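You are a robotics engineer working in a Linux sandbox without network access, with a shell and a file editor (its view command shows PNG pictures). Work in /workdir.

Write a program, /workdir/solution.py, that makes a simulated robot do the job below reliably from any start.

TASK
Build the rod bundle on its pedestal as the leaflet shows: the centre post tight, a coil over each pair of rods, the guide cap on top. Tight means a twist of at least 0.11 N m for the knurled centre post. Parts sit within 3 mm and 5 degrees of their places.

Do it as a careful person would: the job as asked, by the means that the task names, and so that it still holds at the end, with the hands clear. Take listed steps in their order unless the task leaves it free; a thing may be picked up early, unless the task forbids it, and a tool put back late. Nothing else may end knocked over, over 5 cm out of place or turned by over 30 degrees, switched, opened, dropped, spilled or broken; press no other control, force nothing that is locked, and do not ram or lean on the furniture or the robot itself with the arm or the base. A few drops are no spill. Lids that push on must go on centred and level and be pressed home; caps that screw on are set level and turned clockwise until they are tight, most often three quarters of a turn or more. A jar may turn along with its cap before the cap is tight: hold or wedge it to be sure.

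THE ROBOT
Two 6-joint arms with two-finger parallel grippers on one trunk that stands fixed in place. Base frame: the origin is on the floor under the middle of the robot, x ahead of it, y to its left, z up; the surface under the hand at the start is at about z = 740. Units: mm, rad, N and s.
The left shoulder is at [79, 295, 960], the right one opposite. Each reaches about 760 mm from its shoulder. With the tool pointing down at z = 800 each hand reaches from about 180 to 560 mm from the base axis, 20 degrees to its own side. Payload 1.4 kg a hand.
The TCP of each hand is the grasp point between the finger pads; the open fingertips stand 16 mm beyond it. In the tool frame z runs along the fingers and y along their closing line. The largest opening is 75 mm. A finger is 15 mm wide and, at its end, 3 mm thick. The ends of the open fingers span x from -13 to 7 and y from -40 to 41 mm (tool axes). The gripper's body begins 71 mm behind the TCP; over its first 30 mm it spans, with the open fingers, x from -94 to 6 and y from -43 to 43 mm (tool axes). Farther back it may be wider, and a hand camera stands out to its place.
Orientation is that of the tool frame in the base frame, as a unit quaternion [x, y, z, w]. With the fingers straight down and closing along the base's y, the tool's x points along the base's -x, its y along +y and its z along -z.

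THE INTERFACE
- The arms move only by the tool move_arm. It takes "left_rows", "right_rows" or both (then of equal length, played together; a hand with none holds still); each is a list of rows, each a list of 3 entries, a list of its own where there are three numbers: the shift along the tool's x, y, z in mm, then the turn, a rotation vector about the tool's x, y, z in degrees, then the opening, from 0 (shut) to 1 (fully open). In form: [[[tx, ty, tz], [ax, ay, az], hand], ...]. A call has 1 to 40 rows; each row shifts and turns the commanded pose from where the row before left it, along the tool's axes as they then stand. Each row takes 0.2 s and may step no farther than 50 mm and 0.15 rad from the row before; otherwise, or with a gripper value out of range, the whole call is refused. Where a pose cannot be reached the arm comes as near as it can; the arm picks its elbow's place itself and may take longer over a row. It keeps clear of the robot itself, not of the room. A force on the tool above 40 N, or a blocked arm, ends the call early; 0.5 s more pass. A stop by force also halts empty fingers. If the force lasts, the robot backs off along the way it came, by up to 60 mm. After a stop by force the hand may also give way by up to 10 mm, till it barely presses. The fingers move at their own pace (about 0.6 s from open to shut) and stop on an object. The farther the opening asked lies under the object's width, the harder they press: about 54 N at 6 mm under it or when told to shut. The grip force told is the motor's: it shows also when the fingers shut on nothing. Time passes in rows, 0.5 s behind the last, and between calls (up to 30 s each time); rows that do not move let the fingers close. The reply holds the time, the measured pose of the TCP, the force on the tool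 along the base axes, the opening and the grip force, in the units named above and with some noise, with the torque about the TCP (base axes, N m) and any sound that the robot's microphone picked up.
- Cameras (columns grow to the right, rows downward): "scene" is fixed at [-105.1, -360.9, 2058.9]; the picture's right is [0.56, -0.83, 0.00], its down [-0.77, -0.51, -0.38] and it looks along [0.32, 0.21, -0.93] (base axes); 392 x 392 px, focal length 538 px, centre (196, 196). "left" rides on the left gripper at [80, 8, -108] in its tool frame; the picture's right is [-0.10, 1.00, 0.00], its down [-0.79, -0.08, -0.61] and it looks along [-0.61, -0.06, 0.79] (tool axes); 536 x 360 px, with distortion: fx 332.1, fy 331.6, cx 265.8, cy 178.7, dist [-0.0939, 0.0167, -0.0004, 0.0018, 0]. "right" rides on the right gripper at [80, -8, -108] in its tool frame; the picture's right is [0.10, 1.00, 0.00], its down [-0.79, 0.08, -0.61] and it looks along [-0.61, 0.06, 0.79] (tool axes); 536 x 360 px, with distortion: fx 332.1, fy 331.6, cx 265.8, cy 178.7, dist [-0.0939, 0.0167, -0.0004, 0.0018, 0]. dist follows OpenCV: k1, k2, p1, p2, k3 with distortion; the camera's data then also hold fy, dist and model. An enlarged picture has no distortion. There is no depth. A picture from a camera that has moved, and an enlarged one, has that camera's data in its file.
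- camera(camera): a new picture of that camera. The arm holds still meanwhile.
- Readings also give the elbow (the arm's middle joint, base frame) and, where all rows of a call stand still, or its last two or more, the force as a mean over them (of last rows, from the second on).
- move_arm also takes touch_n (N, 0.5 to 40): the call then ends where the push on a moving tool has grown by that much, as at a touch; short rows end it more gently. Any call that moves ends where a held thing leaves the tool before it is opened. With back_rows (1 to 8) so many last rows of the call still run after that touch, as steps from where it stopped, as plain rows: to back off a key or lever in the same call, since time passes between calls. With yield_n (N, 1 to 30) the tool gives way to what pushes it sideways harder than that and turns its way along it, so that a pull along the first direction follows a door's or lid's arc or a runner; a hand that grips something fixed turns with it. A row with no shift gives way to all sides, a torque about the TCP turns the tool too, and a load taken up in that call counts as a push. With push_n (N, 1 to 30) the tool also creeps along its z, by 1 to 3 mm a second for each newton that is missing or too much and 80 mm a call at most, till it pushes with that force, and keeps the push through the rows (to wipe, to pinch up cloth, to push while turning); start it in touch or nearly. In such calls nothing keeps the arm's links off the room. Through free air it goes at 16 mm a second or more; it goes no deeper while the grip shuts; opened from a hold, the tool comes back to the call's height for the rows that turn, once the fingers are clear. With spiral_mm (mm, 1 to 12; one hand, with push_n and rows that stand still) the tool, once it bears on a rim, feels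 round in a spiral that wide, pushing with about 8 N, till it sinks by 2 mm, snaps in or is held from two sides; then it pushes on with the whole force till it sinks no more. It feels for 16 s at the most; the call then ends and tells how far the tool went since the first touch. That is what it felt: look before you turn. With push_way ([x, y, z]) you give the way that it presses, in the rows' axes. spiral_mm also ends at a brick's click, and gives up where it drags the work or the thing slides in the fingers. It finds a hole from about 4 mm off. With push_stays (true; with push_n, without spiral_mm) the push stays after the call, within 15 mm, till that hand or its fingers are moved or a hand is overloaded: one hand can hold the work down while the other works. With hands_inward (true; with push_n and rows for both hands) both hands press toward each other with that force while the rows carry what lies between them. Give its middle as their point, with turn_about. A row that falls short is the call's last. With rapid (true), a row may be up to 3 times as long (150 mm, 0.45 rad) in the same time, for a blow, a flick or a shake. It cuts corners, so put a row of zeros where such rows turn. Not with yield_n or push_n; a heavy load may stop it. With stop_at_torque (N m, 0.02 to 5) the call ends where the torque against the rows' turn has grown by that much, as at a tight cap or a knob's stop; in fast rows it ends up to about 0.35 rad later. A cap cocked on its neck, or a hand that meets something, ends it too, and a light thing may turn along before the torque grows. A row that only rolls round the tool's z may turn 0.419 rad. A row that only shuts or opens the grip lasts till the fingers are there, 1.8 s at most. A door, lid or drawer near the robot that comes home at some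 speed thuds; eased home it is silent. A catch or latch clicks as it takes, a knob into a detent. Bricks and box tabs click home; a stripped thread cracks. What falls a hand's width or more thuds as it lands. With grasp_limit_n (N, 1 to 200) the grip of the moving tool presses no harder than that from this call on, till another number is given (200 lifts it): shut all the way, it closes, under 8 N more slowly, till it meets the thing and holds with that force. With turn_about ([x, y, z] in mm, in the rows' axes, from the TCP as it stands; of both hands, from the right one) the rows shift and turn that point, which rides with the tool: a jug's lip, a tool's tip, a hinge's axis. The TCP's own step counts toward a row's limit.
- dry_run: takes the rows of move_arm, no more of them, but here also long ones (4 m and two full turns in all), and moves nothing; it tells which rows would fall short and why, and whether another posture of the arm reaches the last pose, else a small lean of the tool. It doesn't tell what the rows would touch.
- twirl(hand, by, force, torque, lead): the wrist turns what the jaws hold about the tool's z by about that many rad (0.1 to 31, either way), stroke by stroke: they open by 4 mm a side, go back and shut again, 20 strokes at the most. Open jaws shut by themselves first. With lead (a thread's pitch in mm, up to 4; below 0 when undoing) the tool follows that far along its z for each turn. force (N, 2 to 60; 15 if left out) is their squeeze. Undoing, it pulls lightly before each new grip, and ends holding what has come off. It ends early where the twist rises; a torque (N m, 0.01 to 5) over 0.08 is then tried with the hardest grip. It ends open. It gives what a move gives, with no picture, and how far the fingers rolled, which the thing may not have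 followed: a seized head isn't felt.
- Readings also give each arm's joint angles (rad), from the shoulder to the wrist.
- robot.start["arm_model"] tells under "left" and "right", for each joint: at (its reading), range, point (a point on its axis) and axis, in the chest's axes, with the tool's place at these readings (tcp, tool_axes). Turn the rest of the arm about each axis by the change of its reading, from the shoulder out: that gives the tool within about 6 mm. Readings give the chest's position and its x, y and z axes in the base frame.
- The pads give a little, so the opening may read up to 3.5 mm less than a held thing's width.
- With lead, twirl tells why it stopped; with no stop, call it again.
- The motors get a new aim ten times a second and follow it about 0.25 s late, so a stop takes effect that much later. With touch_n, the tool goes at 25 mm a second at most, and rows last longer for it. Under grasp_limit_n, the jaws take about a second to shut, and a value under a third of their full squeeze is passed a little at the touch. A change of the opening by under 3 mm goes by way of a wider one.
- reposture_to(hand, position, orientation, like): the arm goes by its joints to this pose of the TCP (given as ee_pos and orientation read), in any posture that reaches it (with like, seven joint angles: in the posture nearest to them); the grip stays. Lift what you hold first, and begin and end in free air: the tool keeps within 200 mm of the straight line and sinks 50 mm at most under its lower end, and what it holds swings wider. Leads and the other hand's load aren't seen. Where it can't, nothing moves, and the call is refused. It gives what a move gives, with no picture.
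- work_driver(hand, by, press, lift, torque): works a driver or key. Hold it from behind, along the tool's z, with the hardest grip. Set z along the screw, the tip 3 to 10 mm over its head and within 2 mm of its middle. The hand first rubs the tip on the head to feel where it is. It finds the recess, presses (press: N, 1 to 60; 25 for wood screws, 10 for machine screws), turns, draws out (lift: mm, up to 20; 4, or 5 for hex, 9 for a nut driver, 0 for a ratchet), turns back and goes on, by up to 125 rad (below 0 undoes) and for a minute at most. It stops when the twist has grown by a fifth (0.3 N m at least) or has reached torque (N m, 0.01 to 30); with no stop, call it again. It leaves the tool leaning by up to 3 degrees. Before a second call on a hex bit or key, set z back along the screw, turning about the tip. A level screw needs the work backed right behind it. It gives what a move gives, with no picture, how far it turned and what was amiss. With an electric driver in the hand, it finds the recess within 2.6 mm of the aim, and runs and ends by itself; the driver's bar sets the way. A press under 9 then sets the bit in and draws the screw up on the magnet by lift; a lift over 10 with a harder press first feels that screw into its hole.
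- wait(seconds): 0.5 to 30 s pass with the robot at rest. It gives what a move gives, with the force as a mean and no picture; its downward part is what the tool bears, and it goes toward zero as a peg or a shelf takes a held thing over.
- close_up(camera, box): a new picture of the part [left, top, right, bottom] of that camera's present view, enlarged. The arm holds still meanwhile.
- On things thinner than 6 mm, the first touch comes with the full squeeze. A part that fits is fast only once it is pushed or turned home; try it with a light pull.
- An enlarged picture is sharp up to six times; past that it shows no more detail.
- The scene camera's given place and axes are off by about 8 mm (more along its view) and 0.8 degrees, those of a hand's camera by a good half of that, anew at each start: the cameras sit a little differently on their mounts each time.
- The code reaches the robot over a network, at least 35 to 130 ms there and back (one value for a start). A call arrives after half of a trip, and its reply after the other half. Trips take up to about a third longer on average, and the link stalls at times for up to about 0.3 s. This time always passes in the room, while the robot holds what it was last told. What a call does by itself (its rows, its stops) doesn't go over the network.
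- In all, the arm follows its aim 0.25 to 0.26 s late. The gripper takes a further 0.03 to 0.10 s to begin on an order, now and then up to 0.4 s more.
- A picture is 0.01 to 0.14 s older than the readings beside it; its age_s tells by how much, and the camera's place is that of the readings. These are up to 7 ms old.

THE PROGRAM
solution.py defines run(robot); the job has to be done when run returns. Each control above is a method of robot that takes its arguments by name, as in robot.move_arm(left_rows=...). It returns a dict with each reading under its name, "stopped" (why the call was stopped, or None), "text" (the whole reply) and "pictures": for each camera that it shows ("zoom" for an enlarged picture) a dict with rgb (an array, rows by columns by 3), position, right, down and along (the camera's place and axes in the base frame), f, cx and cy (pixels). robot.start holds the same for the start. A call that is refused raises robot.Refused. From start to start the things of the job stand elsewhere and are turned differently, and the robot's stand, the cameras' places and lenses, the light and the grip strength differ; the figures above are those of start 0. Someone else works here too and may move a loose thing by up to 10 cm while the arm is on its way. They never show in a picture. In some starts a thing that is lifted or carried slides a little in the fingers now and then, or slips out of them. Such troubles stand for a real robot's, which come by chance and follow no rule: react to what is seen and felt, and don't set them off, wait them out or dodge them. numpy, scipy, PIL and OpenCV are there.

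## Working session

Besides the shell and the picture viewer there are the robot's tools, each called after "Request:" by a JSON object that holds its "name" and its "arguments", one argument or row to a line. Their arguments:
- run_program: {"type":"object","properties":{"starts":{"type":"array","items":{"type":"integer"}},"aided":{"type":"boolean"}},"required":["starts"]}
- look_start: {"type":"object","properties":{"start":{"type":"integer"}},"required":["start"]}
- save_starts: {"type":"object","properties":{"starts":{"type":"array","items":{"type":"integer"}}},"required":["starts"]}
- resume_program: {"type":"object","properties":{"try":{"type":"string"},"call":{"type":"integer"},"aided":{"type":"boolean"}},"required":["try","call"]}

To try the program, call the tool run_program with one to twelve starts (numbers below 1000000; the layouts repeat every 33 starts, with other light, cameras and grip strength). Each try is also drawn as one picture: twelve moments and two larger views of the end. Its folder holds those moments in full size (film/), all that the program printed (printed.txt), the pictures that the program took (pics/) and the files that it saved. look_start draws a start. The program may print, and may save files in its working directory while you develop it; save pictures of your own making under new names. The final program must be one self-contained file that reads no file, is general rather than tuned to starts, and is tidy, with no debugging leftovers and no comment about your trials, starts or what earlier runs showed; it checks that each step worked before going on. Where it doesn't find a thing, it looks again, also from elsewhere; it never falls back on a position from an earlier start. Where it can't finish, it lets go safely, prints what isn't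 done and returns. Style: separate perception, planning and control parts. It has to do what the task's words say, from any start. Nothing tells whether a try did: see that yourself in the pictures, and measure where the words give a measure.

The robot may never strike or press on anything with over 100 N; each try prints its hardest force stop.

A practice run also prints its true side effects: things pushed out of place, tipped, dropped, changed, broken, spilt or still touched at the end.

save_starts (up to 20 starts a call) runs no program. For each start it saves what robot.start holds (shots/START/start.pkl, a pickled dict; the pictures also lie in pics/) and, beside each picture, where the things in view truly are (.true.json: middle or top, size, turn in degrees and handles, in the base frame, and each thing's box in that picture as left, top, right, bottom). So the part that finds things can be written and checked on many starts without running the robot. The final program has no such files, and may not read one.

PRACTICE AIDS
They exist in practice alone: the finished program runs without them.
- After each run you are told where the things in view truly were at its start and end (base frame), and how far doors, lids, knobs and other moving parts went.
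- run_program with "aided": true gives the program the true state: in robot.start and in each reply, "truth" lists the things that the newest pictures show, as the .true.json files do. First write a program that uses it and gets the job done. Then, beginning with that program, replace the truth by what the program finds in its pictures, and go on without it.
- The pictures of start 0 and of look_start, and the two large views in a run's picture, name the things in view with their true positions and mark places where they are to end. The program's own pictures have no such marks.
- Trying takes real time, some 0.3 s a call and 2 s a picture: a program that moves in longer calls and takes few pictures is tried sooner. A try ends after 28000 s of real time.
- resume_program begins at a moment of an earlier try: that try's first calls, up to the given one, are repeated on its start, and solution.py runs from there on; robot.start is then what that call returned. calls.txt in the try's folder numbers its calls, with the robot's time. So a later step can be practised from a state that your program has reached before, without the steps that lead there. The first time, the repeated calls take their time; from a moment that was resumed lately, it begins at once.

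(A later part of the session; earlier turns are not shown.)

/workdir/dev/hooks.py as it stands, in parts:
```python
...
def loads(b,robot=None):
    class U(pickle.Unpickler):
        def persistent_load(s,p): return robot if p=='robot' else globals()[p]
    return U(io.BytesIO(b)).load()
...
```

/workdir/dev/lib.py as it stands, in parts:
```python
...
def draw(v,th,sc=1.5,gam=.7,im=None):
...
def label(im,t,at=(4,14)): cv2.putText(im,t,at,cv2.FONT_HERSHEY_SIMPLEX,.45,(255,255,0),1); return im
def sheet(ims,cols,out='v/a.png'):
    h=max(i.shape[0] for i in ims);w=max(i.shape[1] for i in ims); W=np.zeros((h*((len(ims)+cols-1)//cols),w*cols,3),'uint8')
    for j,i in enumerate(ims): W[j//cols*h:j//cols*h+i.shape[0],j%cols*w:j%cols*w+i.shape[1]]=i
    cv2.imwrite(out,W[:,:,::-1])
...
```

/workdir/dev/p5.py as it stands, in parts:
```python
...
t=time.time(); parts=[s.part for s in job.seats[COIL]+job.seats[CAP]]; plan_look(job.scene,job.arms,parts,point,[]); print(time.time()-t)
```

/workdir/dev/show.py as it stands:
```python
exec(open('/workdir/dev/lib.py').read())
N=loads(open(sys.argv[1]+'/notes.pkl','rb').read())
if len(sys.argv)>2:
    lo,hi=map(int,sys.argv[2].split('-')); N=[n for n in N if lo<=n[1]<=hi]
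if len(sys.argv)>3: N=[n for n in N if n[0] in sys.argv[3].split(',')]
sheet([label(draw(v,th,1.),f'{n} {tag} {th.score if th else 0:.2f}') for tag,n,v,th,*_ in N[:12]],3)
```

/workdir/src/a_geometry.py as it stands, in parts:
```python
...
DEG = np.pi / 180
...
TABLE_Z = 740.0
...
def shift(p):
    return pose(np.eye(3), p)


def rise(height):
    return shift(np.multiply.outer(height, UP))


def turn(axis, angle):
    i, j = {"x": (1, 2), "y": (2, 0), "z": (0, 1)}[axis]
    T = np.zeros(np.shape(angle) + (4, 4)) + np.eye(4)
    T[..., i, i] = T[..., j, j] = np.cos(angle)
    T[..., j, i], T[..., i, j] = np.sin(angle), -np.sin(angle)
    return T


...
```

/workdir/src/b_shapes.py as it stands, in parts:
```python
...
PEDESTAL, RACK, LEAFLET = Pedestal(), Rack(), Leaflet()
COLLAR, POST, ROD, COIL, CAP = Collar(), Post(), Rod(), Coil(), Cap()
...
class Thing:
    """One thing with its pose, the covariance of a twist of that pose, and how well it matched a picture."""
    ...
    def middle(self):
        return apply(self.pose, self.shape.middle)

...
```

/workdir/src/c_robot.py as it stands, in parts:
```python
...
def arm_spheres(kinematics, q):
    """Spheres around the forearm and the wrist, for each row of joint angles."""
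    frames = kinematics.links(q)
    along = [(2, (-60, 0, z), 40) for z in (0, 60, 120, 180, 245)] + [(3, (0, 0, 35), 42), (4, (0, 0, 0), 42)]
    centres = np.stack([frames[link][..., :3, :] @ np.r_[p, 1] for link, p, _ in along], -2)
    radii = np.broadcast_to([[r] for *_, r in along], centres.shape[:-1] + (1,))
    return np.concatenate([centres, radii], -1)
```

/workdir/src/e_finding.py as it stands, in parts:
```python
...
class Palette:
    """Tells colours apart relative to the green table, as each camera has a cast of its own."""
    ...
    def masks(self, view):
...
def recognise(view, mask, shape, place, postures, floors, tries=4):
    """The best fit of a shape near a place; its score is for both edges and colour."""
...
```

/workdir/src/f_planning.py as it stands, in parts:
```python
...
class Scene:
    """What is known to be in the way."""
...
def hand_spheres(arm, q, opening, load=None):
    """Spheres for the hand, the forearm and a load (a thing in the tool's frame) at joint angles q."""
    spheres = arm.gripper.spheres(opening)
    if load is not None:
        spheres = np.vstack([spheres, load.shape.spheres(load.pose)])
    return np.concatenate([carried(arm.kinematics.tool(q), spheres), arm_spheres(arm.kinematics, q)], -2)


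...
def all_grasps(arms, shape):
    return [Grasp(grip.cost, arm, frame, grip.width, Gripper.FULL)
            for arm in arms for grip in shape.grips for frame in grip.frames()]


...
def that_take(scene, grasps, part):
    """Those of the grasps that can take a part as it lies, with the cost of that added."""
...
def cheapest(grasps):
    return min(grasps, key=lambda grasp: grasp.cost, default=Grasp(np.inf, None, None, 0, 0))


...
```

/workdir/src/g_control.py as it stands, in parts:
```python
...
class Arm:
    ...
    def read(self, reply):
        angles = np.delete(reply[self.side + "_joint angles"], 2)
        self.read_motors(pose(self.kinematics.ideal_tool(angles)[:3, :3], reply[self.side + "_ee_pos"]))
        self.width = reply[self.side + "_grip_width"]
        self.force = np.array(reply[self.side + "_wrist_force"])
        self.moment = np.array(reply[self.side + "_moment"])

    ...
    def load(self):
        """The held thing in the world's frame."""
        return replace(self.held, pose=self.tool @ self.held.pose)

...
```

View /workdir/runs/027_start58/film.png

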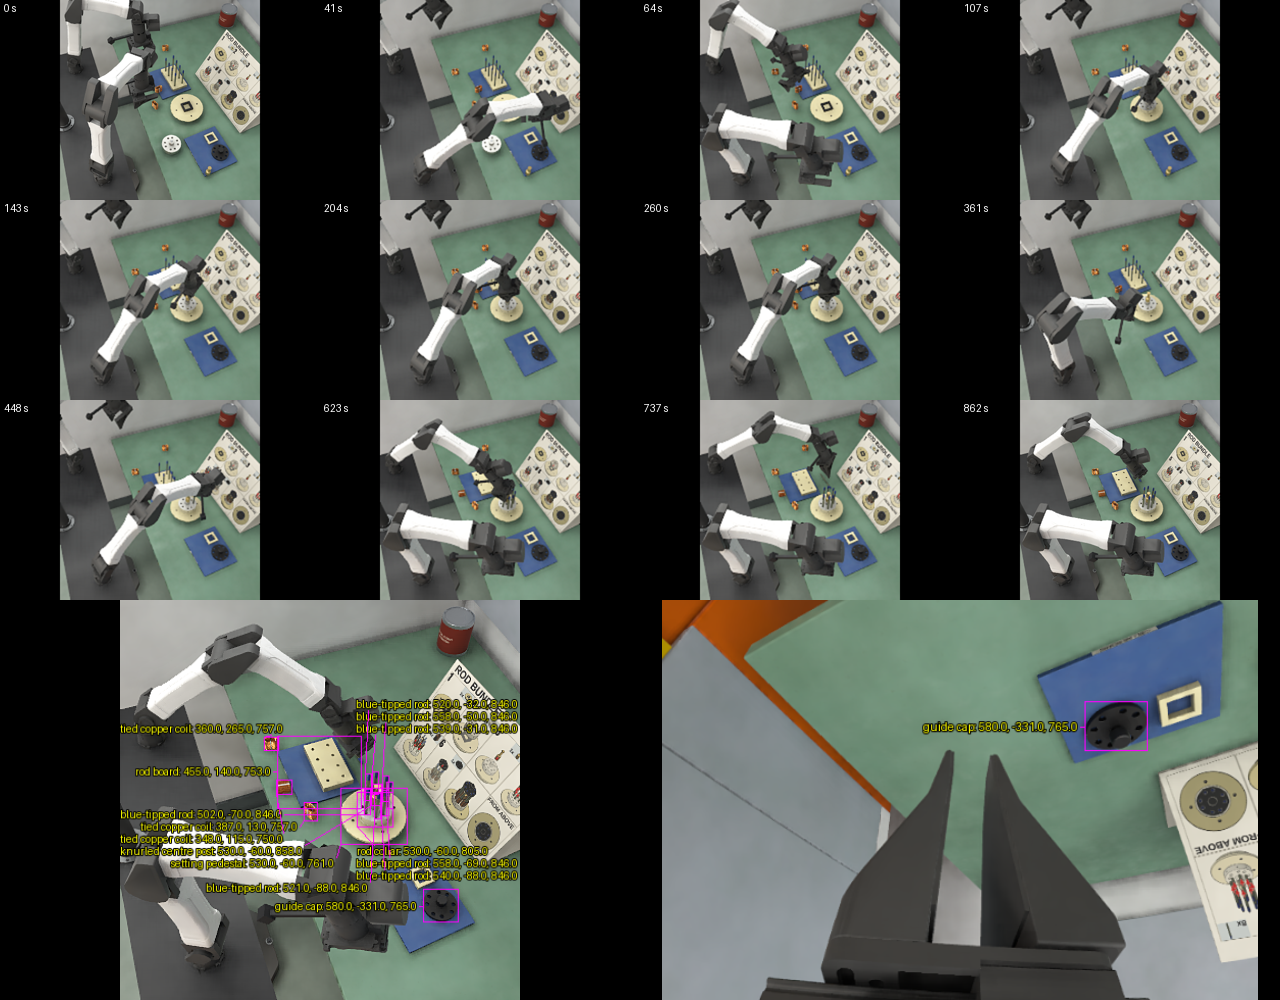

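```bash
cd /workdir && cat dev/p5.py | head -30; cat > dev/p6.py <<'E'
exec(open('/workdir/dev/lib.py').read())
def note(*a): pass
n,job=loads(open('runs/027_start58/job_385.pkl','rb').read())
sc=job.scene; arms=job.arms
print([(t.shape.name,t.middle.round(0),t.fitted) for t in sc.things], sc.bounds)
E=Scene(); E.bounds=sc.bounds
G=all_grasps(arms,ROD); G=[g for g in G if g.cost>=2]
print(len(G))
for y in (-300,-150,0,150):
  for x in (250,350,450,520,580,640):
    out=[]
    for h in range(0,360,30):
        T=shift((x,y,TABLE_Z+3.7))@turn('z',h*DEG)@turn('y',90*DEG)@rise(-60.)
        g=cheapest(that_take(E,G,Thing(ROD,T)))
        out.append(f'{g.cost:4.0f}')
    print(x,y,' '.join(out))
E
python dev/p6.py
```

```text
exec(open('/workdir/dev/world.py').read())
class Fake: start=pickle.load(open(f'/workdir/shots/29/start.pkl','rb'))
n,job=loads(open('runs/024_start29/job_449.pkl','rb').read(),Fake)
for a in job.arms: a.shunned=[]; a.first_view=View(Fake.start['pictures'][a.side],None)
for s in job.seats[COIL]+job.seats[CAP]:
    t=time.time(); point=(s.part.middle+s.base.middle)/2
    arm,q=plan_look(job.scene,job.nearest(point),[s.part],point,[])
    v=arm.reseat(arm.first_view,q); print(s.shape.name,s.pose[:3,3],arm.side,v.eye-point,[len(visible_edges(job.among(v,th),th.shape,th.pose)) for th in [s.part]+job.scene.bases],round(time.time()-t,1))
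    for off in ((-2,2),(2,-2),(2.9,0),(-2,-2)):
        s.part.pose=s.pose@shift((*off,0)); t=time.time(); p=plan_correction(job.scene,job.arms,s,0)
        print('   ',off,p and (p.arm and p.arm.side,round(p.cost,1),p.way,round(p.length,1),p.arm and p.touch[:3,2]),round(time.time()-t,1))
    s.part.pose=s.pose
t=time.time(); parts=[s.part for s in job.seats[COIL]+job.seats[CAP]]; plan_look(job.scene,job.arms,parts,point,[]); print(time.time()-t)
[('pedestal', array([538., -60., 756.]), True), ('leaflet', array([792., -60., 873.]), True), ('cap', array([ 587., -333.,  767.]), False), ('coil', array([395.,  18., 760.]), False), ('coil', array([367., 263., 762.]), False), ('coil', array([447., 100., 763.]), False), ('coil', array([590., 379., 762.]), False), ('collar', array([539., -60., 806.]), True), ('post', array([538., -60., 858.]), True), ('rod', array([567., -72., 846.]), True), ('rod', array([547., -90., 846.]), True), ('rack', array([495., 140., 757.]), False), ('rod', array([670., 106., 746.]), False), ('rod', array([566., -51., 846.]), True), ('rod', array([527., -89., 846.]), True), ('rod', array([548., -30., 846.]), True), ('rod', array([509., -68., 846.]), True), ('rod', array([528., -31., 846.]), True)] [[ 310.48 -691.74]
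 [1107.05  571.32]]
90
250 -300    4    4    4    5    5    5    5    5    5    5    4    4
350 -300    4    4    4    4    4    4    4    4    4    4    4    4
450 -300    5    5    5    4    4    4    4    4    4    4    4    5
520 -300    5    5    5    4    4    4    4    4    4    4    5    5
580 -300    5    5    6    5    4    4    4    4    4    5    5    5
640 -300  inf  inf  inf  inf    5    4    4    4    5  inf  inf  inf
250 -150    4    4    4    4    5    5    5    5    5    5    4    4
350 -150    4    5    4    4    4    4    4    4    4    4    4    4
450 -150    5    5    5    5    4    4    4    4    4    4    4    5
520 -150    5    5    5    5    4    4    4    4    4    4    5    5
580 -150  inf  inf  inf    6    5    4    4    4    4    5    8  inf
640 -150  inf  inf  inf  inf  inf    5    4    4    5  inf  inf  inf
250 0    5    4    4    4    5    5    5    5    5    4    4    4
350 0    5    5    4    4    4    4    4    4    4    4    4    4
450 0    5    5    5    4    4    4    4    4    4    4    5    5
520 0  inf    9  inf    4    4    4    4    4    4    4  inf    7
580 0  inf  inf  inf   13    4    4    4    4    4    6  inf  inf
640 0  inf  inf  inf  inf    5    5    5    5    5  inf  inf  inf
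250 150    4    4    4    5    5    5    5    5    5    4    4    5
350 150    5    4    4    4    4    4    4    4    4    4    4    5
450 150    5    5    4    4    4    4    4    4    4    5    5    5
520 150    5    5    5    4    4    4    4    4    5    5    5    5
580 150  inf  inf  inf    5    4    4    4    4    5    9  inf  inf
640 150  inf  inf  inf  inf    5    4    4    5  inf  inf  inf  inf
```

```bash
cd /workdir && grep -v " see: " runs/027_start51/printed.txt | cut -c1-260 | sed -n 1,45p; python - <<'E'
import json,glob,numpy as np
lo={};hi={}
for s in range(33):
    for f in glob.glob(f'shots/{s}/pics/*scene.true.json'):
        d=json.load(open(f)); T=d['things'] if isinstance(d,dict) else d
        for t in T:
            n=t['name']; c=np.array(t['centre']); lo[n]=np.minimum(lo.get(n,c),c); hi[n]=np.maximum(hi.get(n,c),c)
for n in lo: print(n,lo[n],hi[n])
E
```

```text
[12 16s] fingers: 0.98 [-9.5  0.3  3.1]
[24 32s] fingers: 0.88 [ 3.2 -3.5 -2.7]
[38 54s] calibrated: right 11 pedestal [430.8 -16.  756. ] tilt 0.0 sc 0.97/0
[53 79s] calibrated: left 18 pedestal [429.7 -15.4 756. ] tilt 0.0 sc 1.00/0
checkpoint 53
[53 79s] stock: pedestal [429.7 -15.4 756. ] tilt 0.0 sc 1.00/0
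[53 79s] stock: leaflet [668.7 -39.4 873.4] tilt 0.0 sc 0.00/0
[53 79s] stock: rack [446.  195.4 756. ] tilt 0.2 sc 0.95/91
[53 79s] stock: collar [ 549.6 -683.   777.1] tilt 18.9 sc 0.84/27
[53 79s] stock: post [302.5 -21.1 774. ] tilt 0.3 sc 0.95/104
[53 79s] stock: cap [ 278.4 -235.5  761.3] tilt 0.2 sc 0.88/222
[53 79s] stock: coil [470.2 318.9 751.1] tilt 96.1 sc 1.00/76
[53 79s] stock: coil [526.9  87.5 754.1] tilt 87.2 sc 0.59/45
[53 79s] stock: coil [380.9 453.4 760.1] tilt 0.4 sc 0.88/67
[53 79s] stock: coil [684.1 240.4 754.8] tilt 82.0 sc 0.99/75
   [55] move_arm {} STOP: stopped in row 10 (right hand): the arm was blocked; the commanded pose is now the measured one | right joints allow a turn about the tool's z of: [0.524, -1.222] / the right forearm leant on something, up to 26 N / head pan, tilt: [0
Setback: stopped in row 10 (right hand): the arm was blocked; the commanded pose is now the measured one
[57 89s] inspect: collar [ 543.1 -686.1  776.3] tilt 18.5 sc 0.04/11
[57 89s] inspect: collar [ 562.2 -726.8  782.8] tilt 16.6 sc 0.10/28
[57 89s] inspect: collar [ 552.  -728.1  790.4] tilt 91.7 sc 0.20/27
[59 93s] inspect1: collar [ 526.1 -722.4  790.8] tilt 138.1 sc 0.05/8
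[59 93s] inspect2: collar [ 526.1 -722.4  790.8] tilt 138.1 sc 0.05/8
Setback: the collar isn't where it was
[61 99s] search: 
   [62] move_arm {} STOP: stopped in row 19 (right hand): the arm was blocked (forearm on something outside); the commanded pose is now the measured one | right joints allow a turn about the tool's z of: [2.967, -1.222] / the right forearm leant on something, 
Setback: stopped in row 19 (right hand): the arm was blocked (forearm on something outside); the commanded pose is now the measured one
   [63] move_arm {} STOP: stopped in row 4 (right hand): the arm was blocked (forearm on something outside); the commanded pose is now the measured one | right joints allow a turn about the tool's z of: [2.793, -1.396] / the right forearm leant on something, u
Setback: stopped in row 4 (right hand): the arm was blocked (forearm on something outside); the commanded pose is now the measured one
   [64] move_arm {} STOP: stopped in row 2 (right hand): the arm was blocked; the commanded pose is now the measured one | right joints allow a turn about the tool's z of: [2.793, -1.222] / the right forearm leant on something, up to 11 N / head pan, tilt: [0.
Setback: stopped in row 2 (right hand): the arm was blocked; the commanded pose is now the measured one
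   [65] move_arm {} STOP: stopped in row 3 (right hand): the arm was blocked (forearm on something outside); the commanded pose is now the measured one | right joints allow a turn about the tool's z of: [2.793, -1.222] / the right forearm leant on something, u
Setback: stopped in row 3 (right hand): the arm was blocked (forearm on something outside); the commanded pose is now the measured one
   [66] move_arm {} STOP: stopped in row 5 (right hand): the arm was blocked; the commanded pose is now the measured one | right joints allow a turn about the tool's z of: [2.618, -1.571] / the right forearm leant on something, up to 10 N / head pan, tilt: [0.
Setback: stopped in row 5 (right hand): the arm was blocked; the commanded pose is now the measured one
Traceback (most recent call last):
  File "solution.py", line 2592, in run
    rest(job)
    ~~~~^^^^^
  File "solution.py", line 2582, in rest
    job.persist(job.screw_on if shape is POST else job.fit,seat); checkpoint(job)
    ~~~~~~~~~~~^^^^^^^^^^^^^^^^^^^^^^^^^^^^^^^^^^^^^^^^^^^^^^^^^
  File "solution.py", line 2463, in persist
    raise Unfinished(reason)
<run_path>.Unfinished: stopped in row 5 (right hand): the arm was blocked; the commanded pose is now the measured one
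real 149 sim 108.5 calls 66 {'move_arm': 101, 'close_up': 32}
rod collar [ 233. -503.  772.] [538. -97. 781.]
blue-tipped rod [372.  -2. 810.] [570. 322. 810.]
tied copper coil [ 193. -180.  750.] [690. 519. 765.]
guide cap [ 241. -554.  757.] [ 683. -124.  765.]
knurled centre post [ 215. -481.  764.] [592. 108. 780.]
setting pedestal [ 380. -160.  761.] [530.  40. 761.]
rod board [380.  55. 753.] [494. 266. 753.]
```

```bash
cd /workdir && python - <<'E'
import cv2,numpy as np,glob
ims=[cv2.imread(glob.glob(f'shots/{s}/pics/*scene.png')[0]) for s in (0,3,7,9,12,16,18,21,25,28,30,32)]
W=np.vstack([np.hstack(ims[i:i+4]) for i in (0,4,8)]); cv2.imwrite('v/a.png',W)
E
```

```text
(no output)
```

View /workdir/v/a.png

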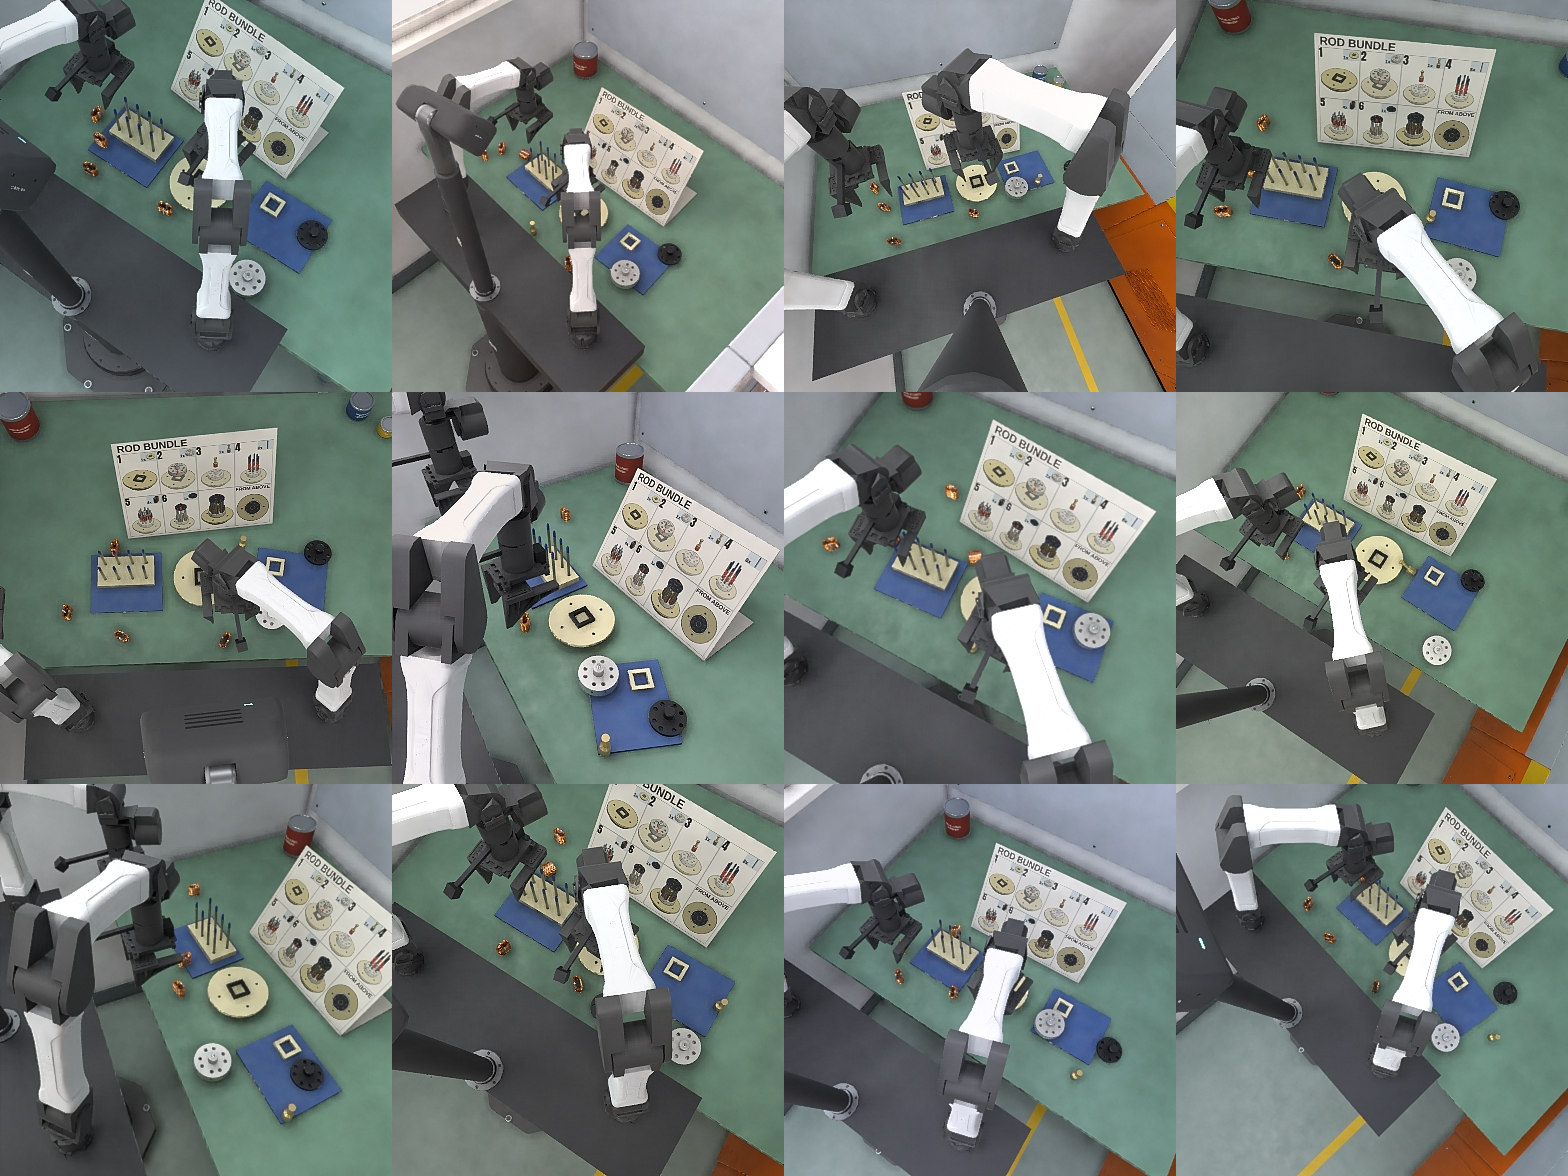

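```bash
cd /workdir && cat > dev/p7.py <<'E'
exec(open('/workdir/dev/lib.py').read())
n,job=loads(open('runs/027_start51/job_53.pkl','rb').read())
print(job.scene.bounds)
start,log=pickle.load(open('runs/027_start51/log.pkl','rb'))
arm=job.arms[1]
for i,(nm,k,r) in enumerate(log):
    if i>=53 and nm=='move_arm':
        q=np.delete(r['right_joint angles'],2); S=arm_spheres(arm.kinematics,q); H=hand_spheres(arm,q,75.)
        print(i+1,bool(r['stopped']),q,r['right_elbow'],S[[0,2,4,6],:3].round(0).tolist(),(H[:,1]-H[:,3]).min().round(0))
print(log[54][2]['text'])
E
python dev/p7.py; ls runs/027_start51/film
```

```text
[[ 201.51 -639.48]
 [1009.22  616.48]]
54 False [-0.49 -0.1   1.73  1.26  1.58  0.01] [54.2, -299.3, 1222.9] [[57.0, -298.0, 1283.0], [162.0, -355.0, 1276.0], [272.0, -414.0, 1269.0], [289.0, -423.0, 1197.0]] -512.0
55 True [-0.68  0.98  0.71  1.14  1.27 -0.84] [245.3, -450.1, 1106.1] [[252.0, -456.0, 1166.0], [344.0, -531.0, 1152.0], [440.0, -609.0, 1137.0], [458.0, -623.0, 1066.0]] -690.0
56 False [-0.69  0.92  0.92  0.82  1.36 -0.52] [238.2, -448.1, 1117.7] [[250.0, -457.0, 1177.0], [339.0, -531.0, 1146.0], [432.0, -608.0, 1113.0], [458.0, -629.0, 1047.0]] -714.0
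58 False [-0.64  1.08  0.68  1.12  1.95  0.87] [263.9, -452.1, 1083.0] [[272.0, -457.0, 1144.0], [366.0, -528.0, 1122.0], [465.0, -601.0, 1098.0], [480.0, -612.0, 1027.0]] -722.0
60 False [-0.4   1.16  0.57  1.37  2.07  1.57] [301.3, -402.8, 1064.9] [[310.0, -407.0, 1124.0], [419.0, -453.0, 1105.0], [532.0, -501.0, 1086.0], [535.0, -503.0, 1012.0]] -631.0
62 True [-0.69  1.01  0.91  1.    1.11 -0.79] [248.5, -455.7, 1102.4] [[265.0, -468.0, 1156.0], [352.0, -539.0, 1115.0], [443.0, -613.0, 1072.0], [455.0, -624.0, 1000.0]] -668.0
63 True [-0.7   0.93  1.11  0.74  1.14 -0.68] [237.2, -453.2, 1115.7] [[259.0, -467.0, 1170.0], [341.0, -535.0, 1116.0], [426.0, -607.0, 1059.0], [446.0, -624.0, 990.0]] -677.0
64 True [-0.7   0.91  1.15  0.73  1.13 -0.73] [233.8, -447.6, 1122.5] [[255.0, -466.0, 1175.0], [336.0, -535.0, 1119.0], [420.0, -606.0, 1060.0], [439.0, -623.0, 990.0]] -676.0
65 True [-0.7   0.93  1.09  0.85  1.17 -0.72] [236.4, -449.2, 1119.2] [[256.0, -466.0, 1173.0], [338.0, -537.0, 1121.0], [424.0, -610.0, 1067.0], [439.0, -622.0, 996.0]] -673.0
66 True [-0.74  0.78  1.37  0.54  1.3  -0.47] [213.6, -440.3, 1146.5] [[235.0, -461.0, 1198.0], [309.0, -529.0, 1133.0], [386.0, -600.0, 1065.0], [410.0, -622.0, 998.0]] -706.0
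t: 87.0
left_ee_pos: [313.8, 362.9, 1030.3]
left_orientation: [-0.128, 0.983, 0.019, 0.127]
left_wrist_force: [0.0, 0.5, 0.6]
left_moment: [0.02, 0.03, -0.01]
left_grip_width: 74.9
left_grip_force: 0.1
left_joint angles: [-0.241, -0.093, 0.0, 1.698, 1.276, 1.581, 0.017]
left_elbow: [56.4, 302.5, 1223.2]
right_ee_pos: [487.8, -624.3, 897.2]
right_orientation: [-0.099, 0.972, 0.001, 0.213]
right_wrist_force: [5.6, -4.9, 1.4]
right_moment: [0.03, 0.0, 0.03]
right_grip_width: 75.0
right_grip_force: 0.1
right_joint angles: [-0.682, 0.983, 0.0, 0.707, 1.14, 1.269, -0.838]
right_elbow: [245.3, -450.1, 1106.1]
right joints allow a turn about the tool's z of: [0.524, -1.222]
the right forearm leant on something, up to 26 N
chest position: [-0.2, 0.0, 960.0]
chest axes: [[1.0, 0.0, 0.0], [0.0, 1.0, 0.0], [0.0, 0.0, 1.0]]
head pan, tilt: [0.154, 1.115]
stops so far: 1
stopped in row 10 (right hand): the arm was blocked; the commanded pose is now the measured one
00_0s.png
01_11s.png
02_18s.png
03_30s.png
04_40s.png
05_52s.png
06_59s.png
07_71s.png
08_77s.png
09_93s.png
10_99s.png
11_109s.png
```

```bash
cd /workdir && python dev/show.py runs/027_start58 386-490 inspect1,inspect2,inspect; python - <<'E'
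exec(open('/workdir/dev/lib.py').read())
N=loads(open('runs/027_start58/notes.pkl','rb').read())
N=[n for n in N if n[1]>=386 and n[0] in('inspect1','inspect2')]
sheet([label(draw(v,th,1.),f'{n} {tag} {th.score if th else 0:.2f}') for tag,n,v,th,*_ in N[:12]],3)
start,log=pickle.load(open('runs/027_start58/log.pkl','rb'))
for i in (387,389,405,407,423,425,441,457,459,475,477,485,487):
    T=log[i][2]['truth']
    print(i+1,[(t['centre'],t['yaw'],t['tilt'],t.get('foot_top_z')) for t in T if 'tipped' in t['name'] and t['centre'][2]<800])
E
```

```text
388 [([666.0, 106.0, 744.0], -177.0, 90, [739.0, 749.0])]
390 [([666.0, 106.0, 744.0], -177.0, 90, [739.0, 749.0])]
406 [([642.0, 78.0, 744.0], -174.0, 90, [738.0, 749.0])]
408 [([642.0, 78.0, 744.0], -174.0, 90, [738.0, 749.0])]
424 [([602.0, 114.0, 744.0], -173.0, 90, [738.0, 749.0])]
426 [([602.0, 114.0, 744.0], -173.0, 90, [738.0, 749.0])]
442 [([576.0, 127.0, 744.0], 6.0, 90, [738.0, 749.0])]
458 [([597.0, 136.0, 744.0], -176.0, 90, [738.0, 749.0])]
460 [([597.0, 136.0, 744.0], -176.0, 90, [738.0, 749.0])]
476 [([615.0, 143.0, 744.0], 3.0, 90, [739.0, 748.0])]
478 [([615.0, 143.0, 744.0], 3.0, 90, [739.0, 748.0])]
486 [([615.0, 143.0, 744.0], 3.0, 90, [739.0, 748.0])]
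488 [([615.0, 143.0, 744.0], 3.0, 90, [739.0, 748.0])]
```

View /workdir/v/a.png

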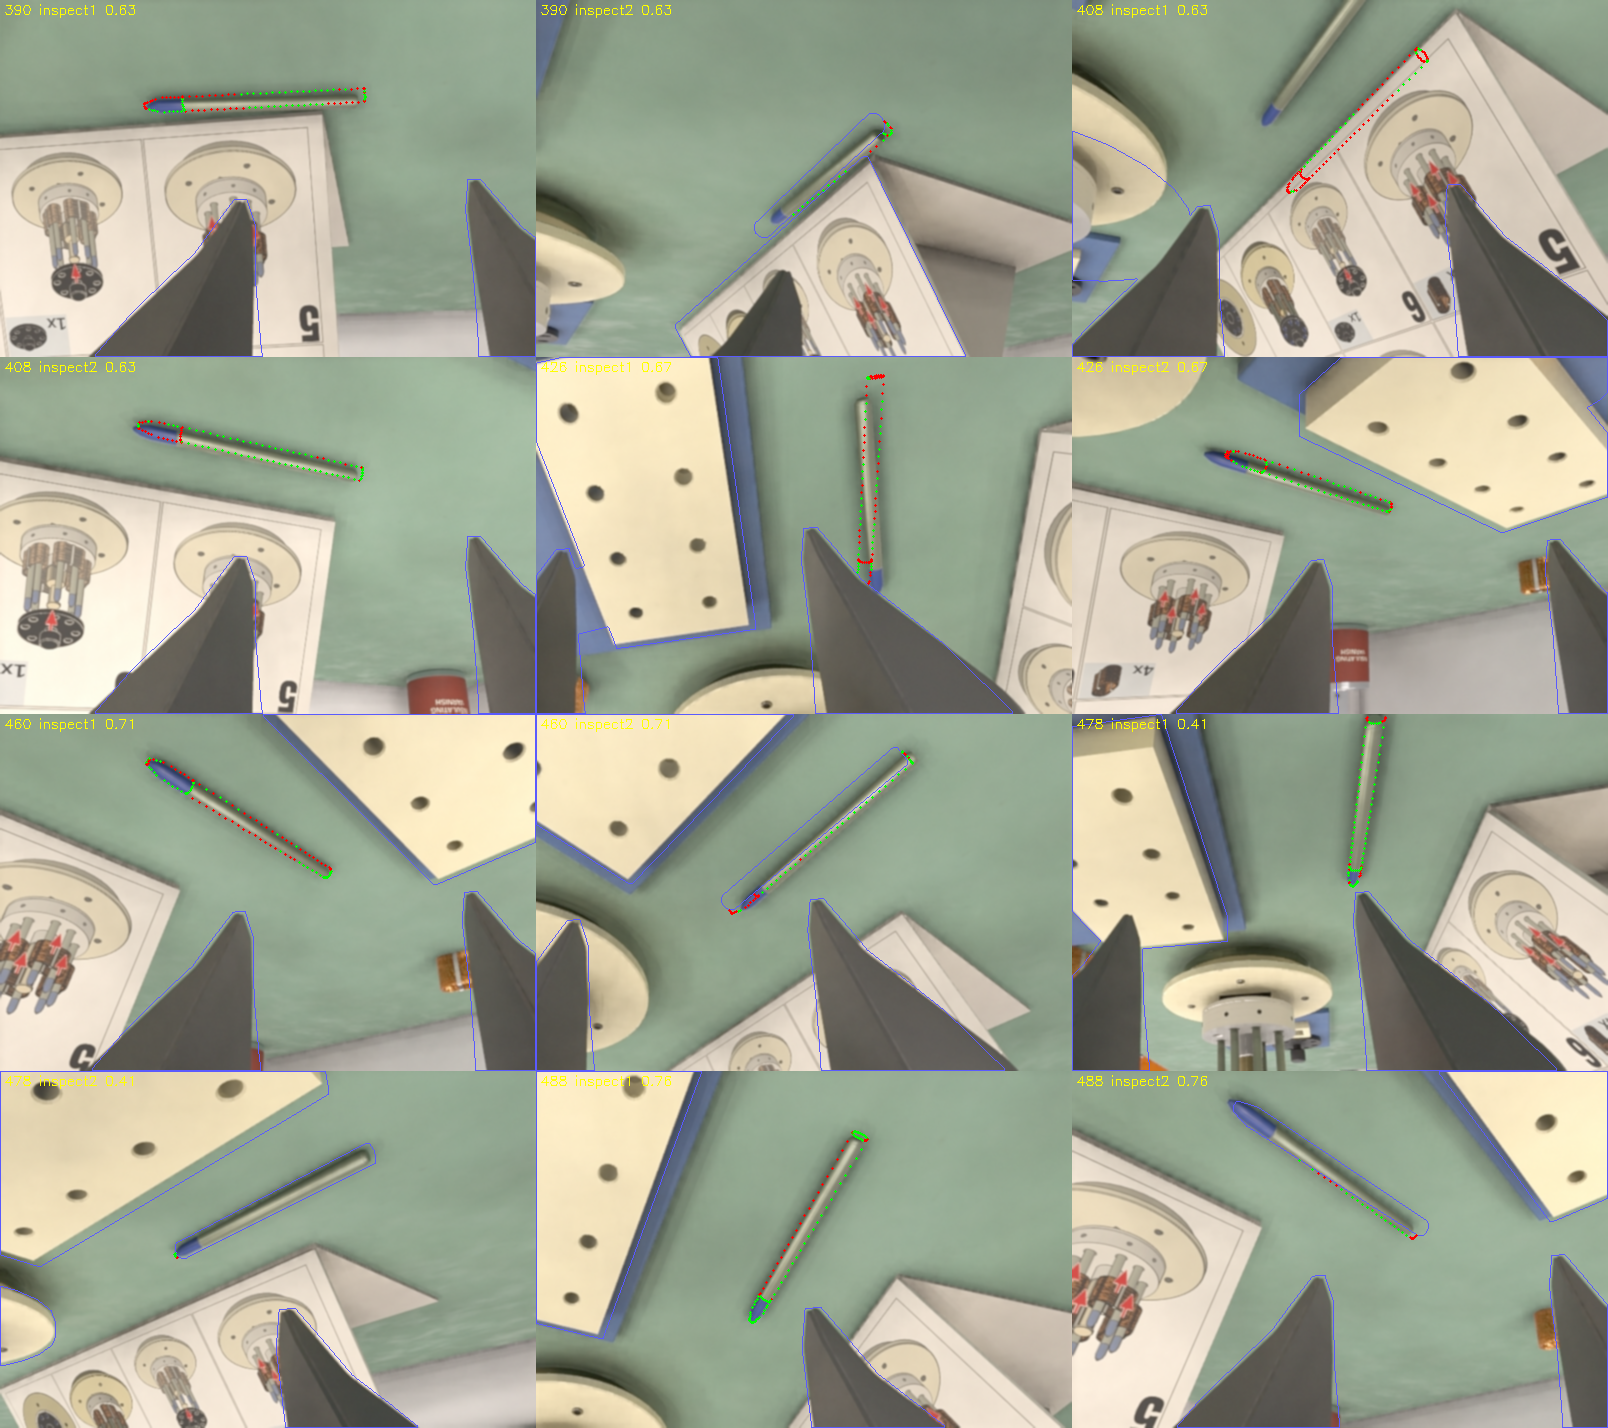

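```bash
cd /workdir && cp -r src src_old5 && cat > dev/p8.py <<'E'
exec(open('/workdir/dev/lib.py').read())
import glob
ims=[]
for run in sorted(glob.glob('runs/0[12]*')):
    try: N=loads(open(run+'/notes.pkl','rb').read())
    except Exception as e: continue
    last=None
    for tag,n,v,th,*_ in N:
        if tag=='inspect' and th is not None and th.shape is RACK and n!=last:
            last=n
            pal=Palette([v]); m=pal.masks(v)['cream']
            f=recognise(v,m,RACK,th.middle,RACK.postures,(TABLE_Z+8,))
            print(run,n,'was',th.middle,round(th.score,2),th.found,'now',f and (f.middle,round(f.score,2),f.found,round(f.tilt/DEG,1)))
            if n==185: ims+=[draw(v,f,1.),np.uint8(np.dstack([m]*3)*255)]
sheet(ims,2)
E
python dev/p8.py
```

```text
runs/018_start29 168 was [412.91 204.55 758.18] 1.0 0 now (array([412.91, 204.55, 758.2 ]), 1.0, 79, np.float64(0.2))
runs/019_start29 151 was [413.47 204.3  756.49] 1.0 68 now (array([413.46, 204.31, 756.5 ]), 1.0, 68, np.float64(0.1))
runs/021_start29 209 was [416.1  209.29 753.92] 0.76 52 now (array([415.38, 207.69, 754.9 ]), 0.76, 51, np.float64(0.5))
runs/026_start25 284 was [553.46 149.06 755.98] 0.95 80 now (array([553.44, 149.07, 755.98]), 0.95, 80, np.float64(0.1))
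runs/027_start58 185 was [557.08 148.25 748.71] 0.8 60 now (array([552.91, 168.23, 755.18]), 0.68, 46, np.float64(0.2))
runs/027_start58 239 was [565.44 146.73 751.38] 0.7 58 now (array([555.  , 149.02, 756.51]), 1.0, 83, np.float64(0.1))
runs/027_start58 298 was [495.12 140.42 756.75] 1.0 84 now (array([495.31, 140.47, 756.63]), 1.0, 83, np.float64(0.1))
```

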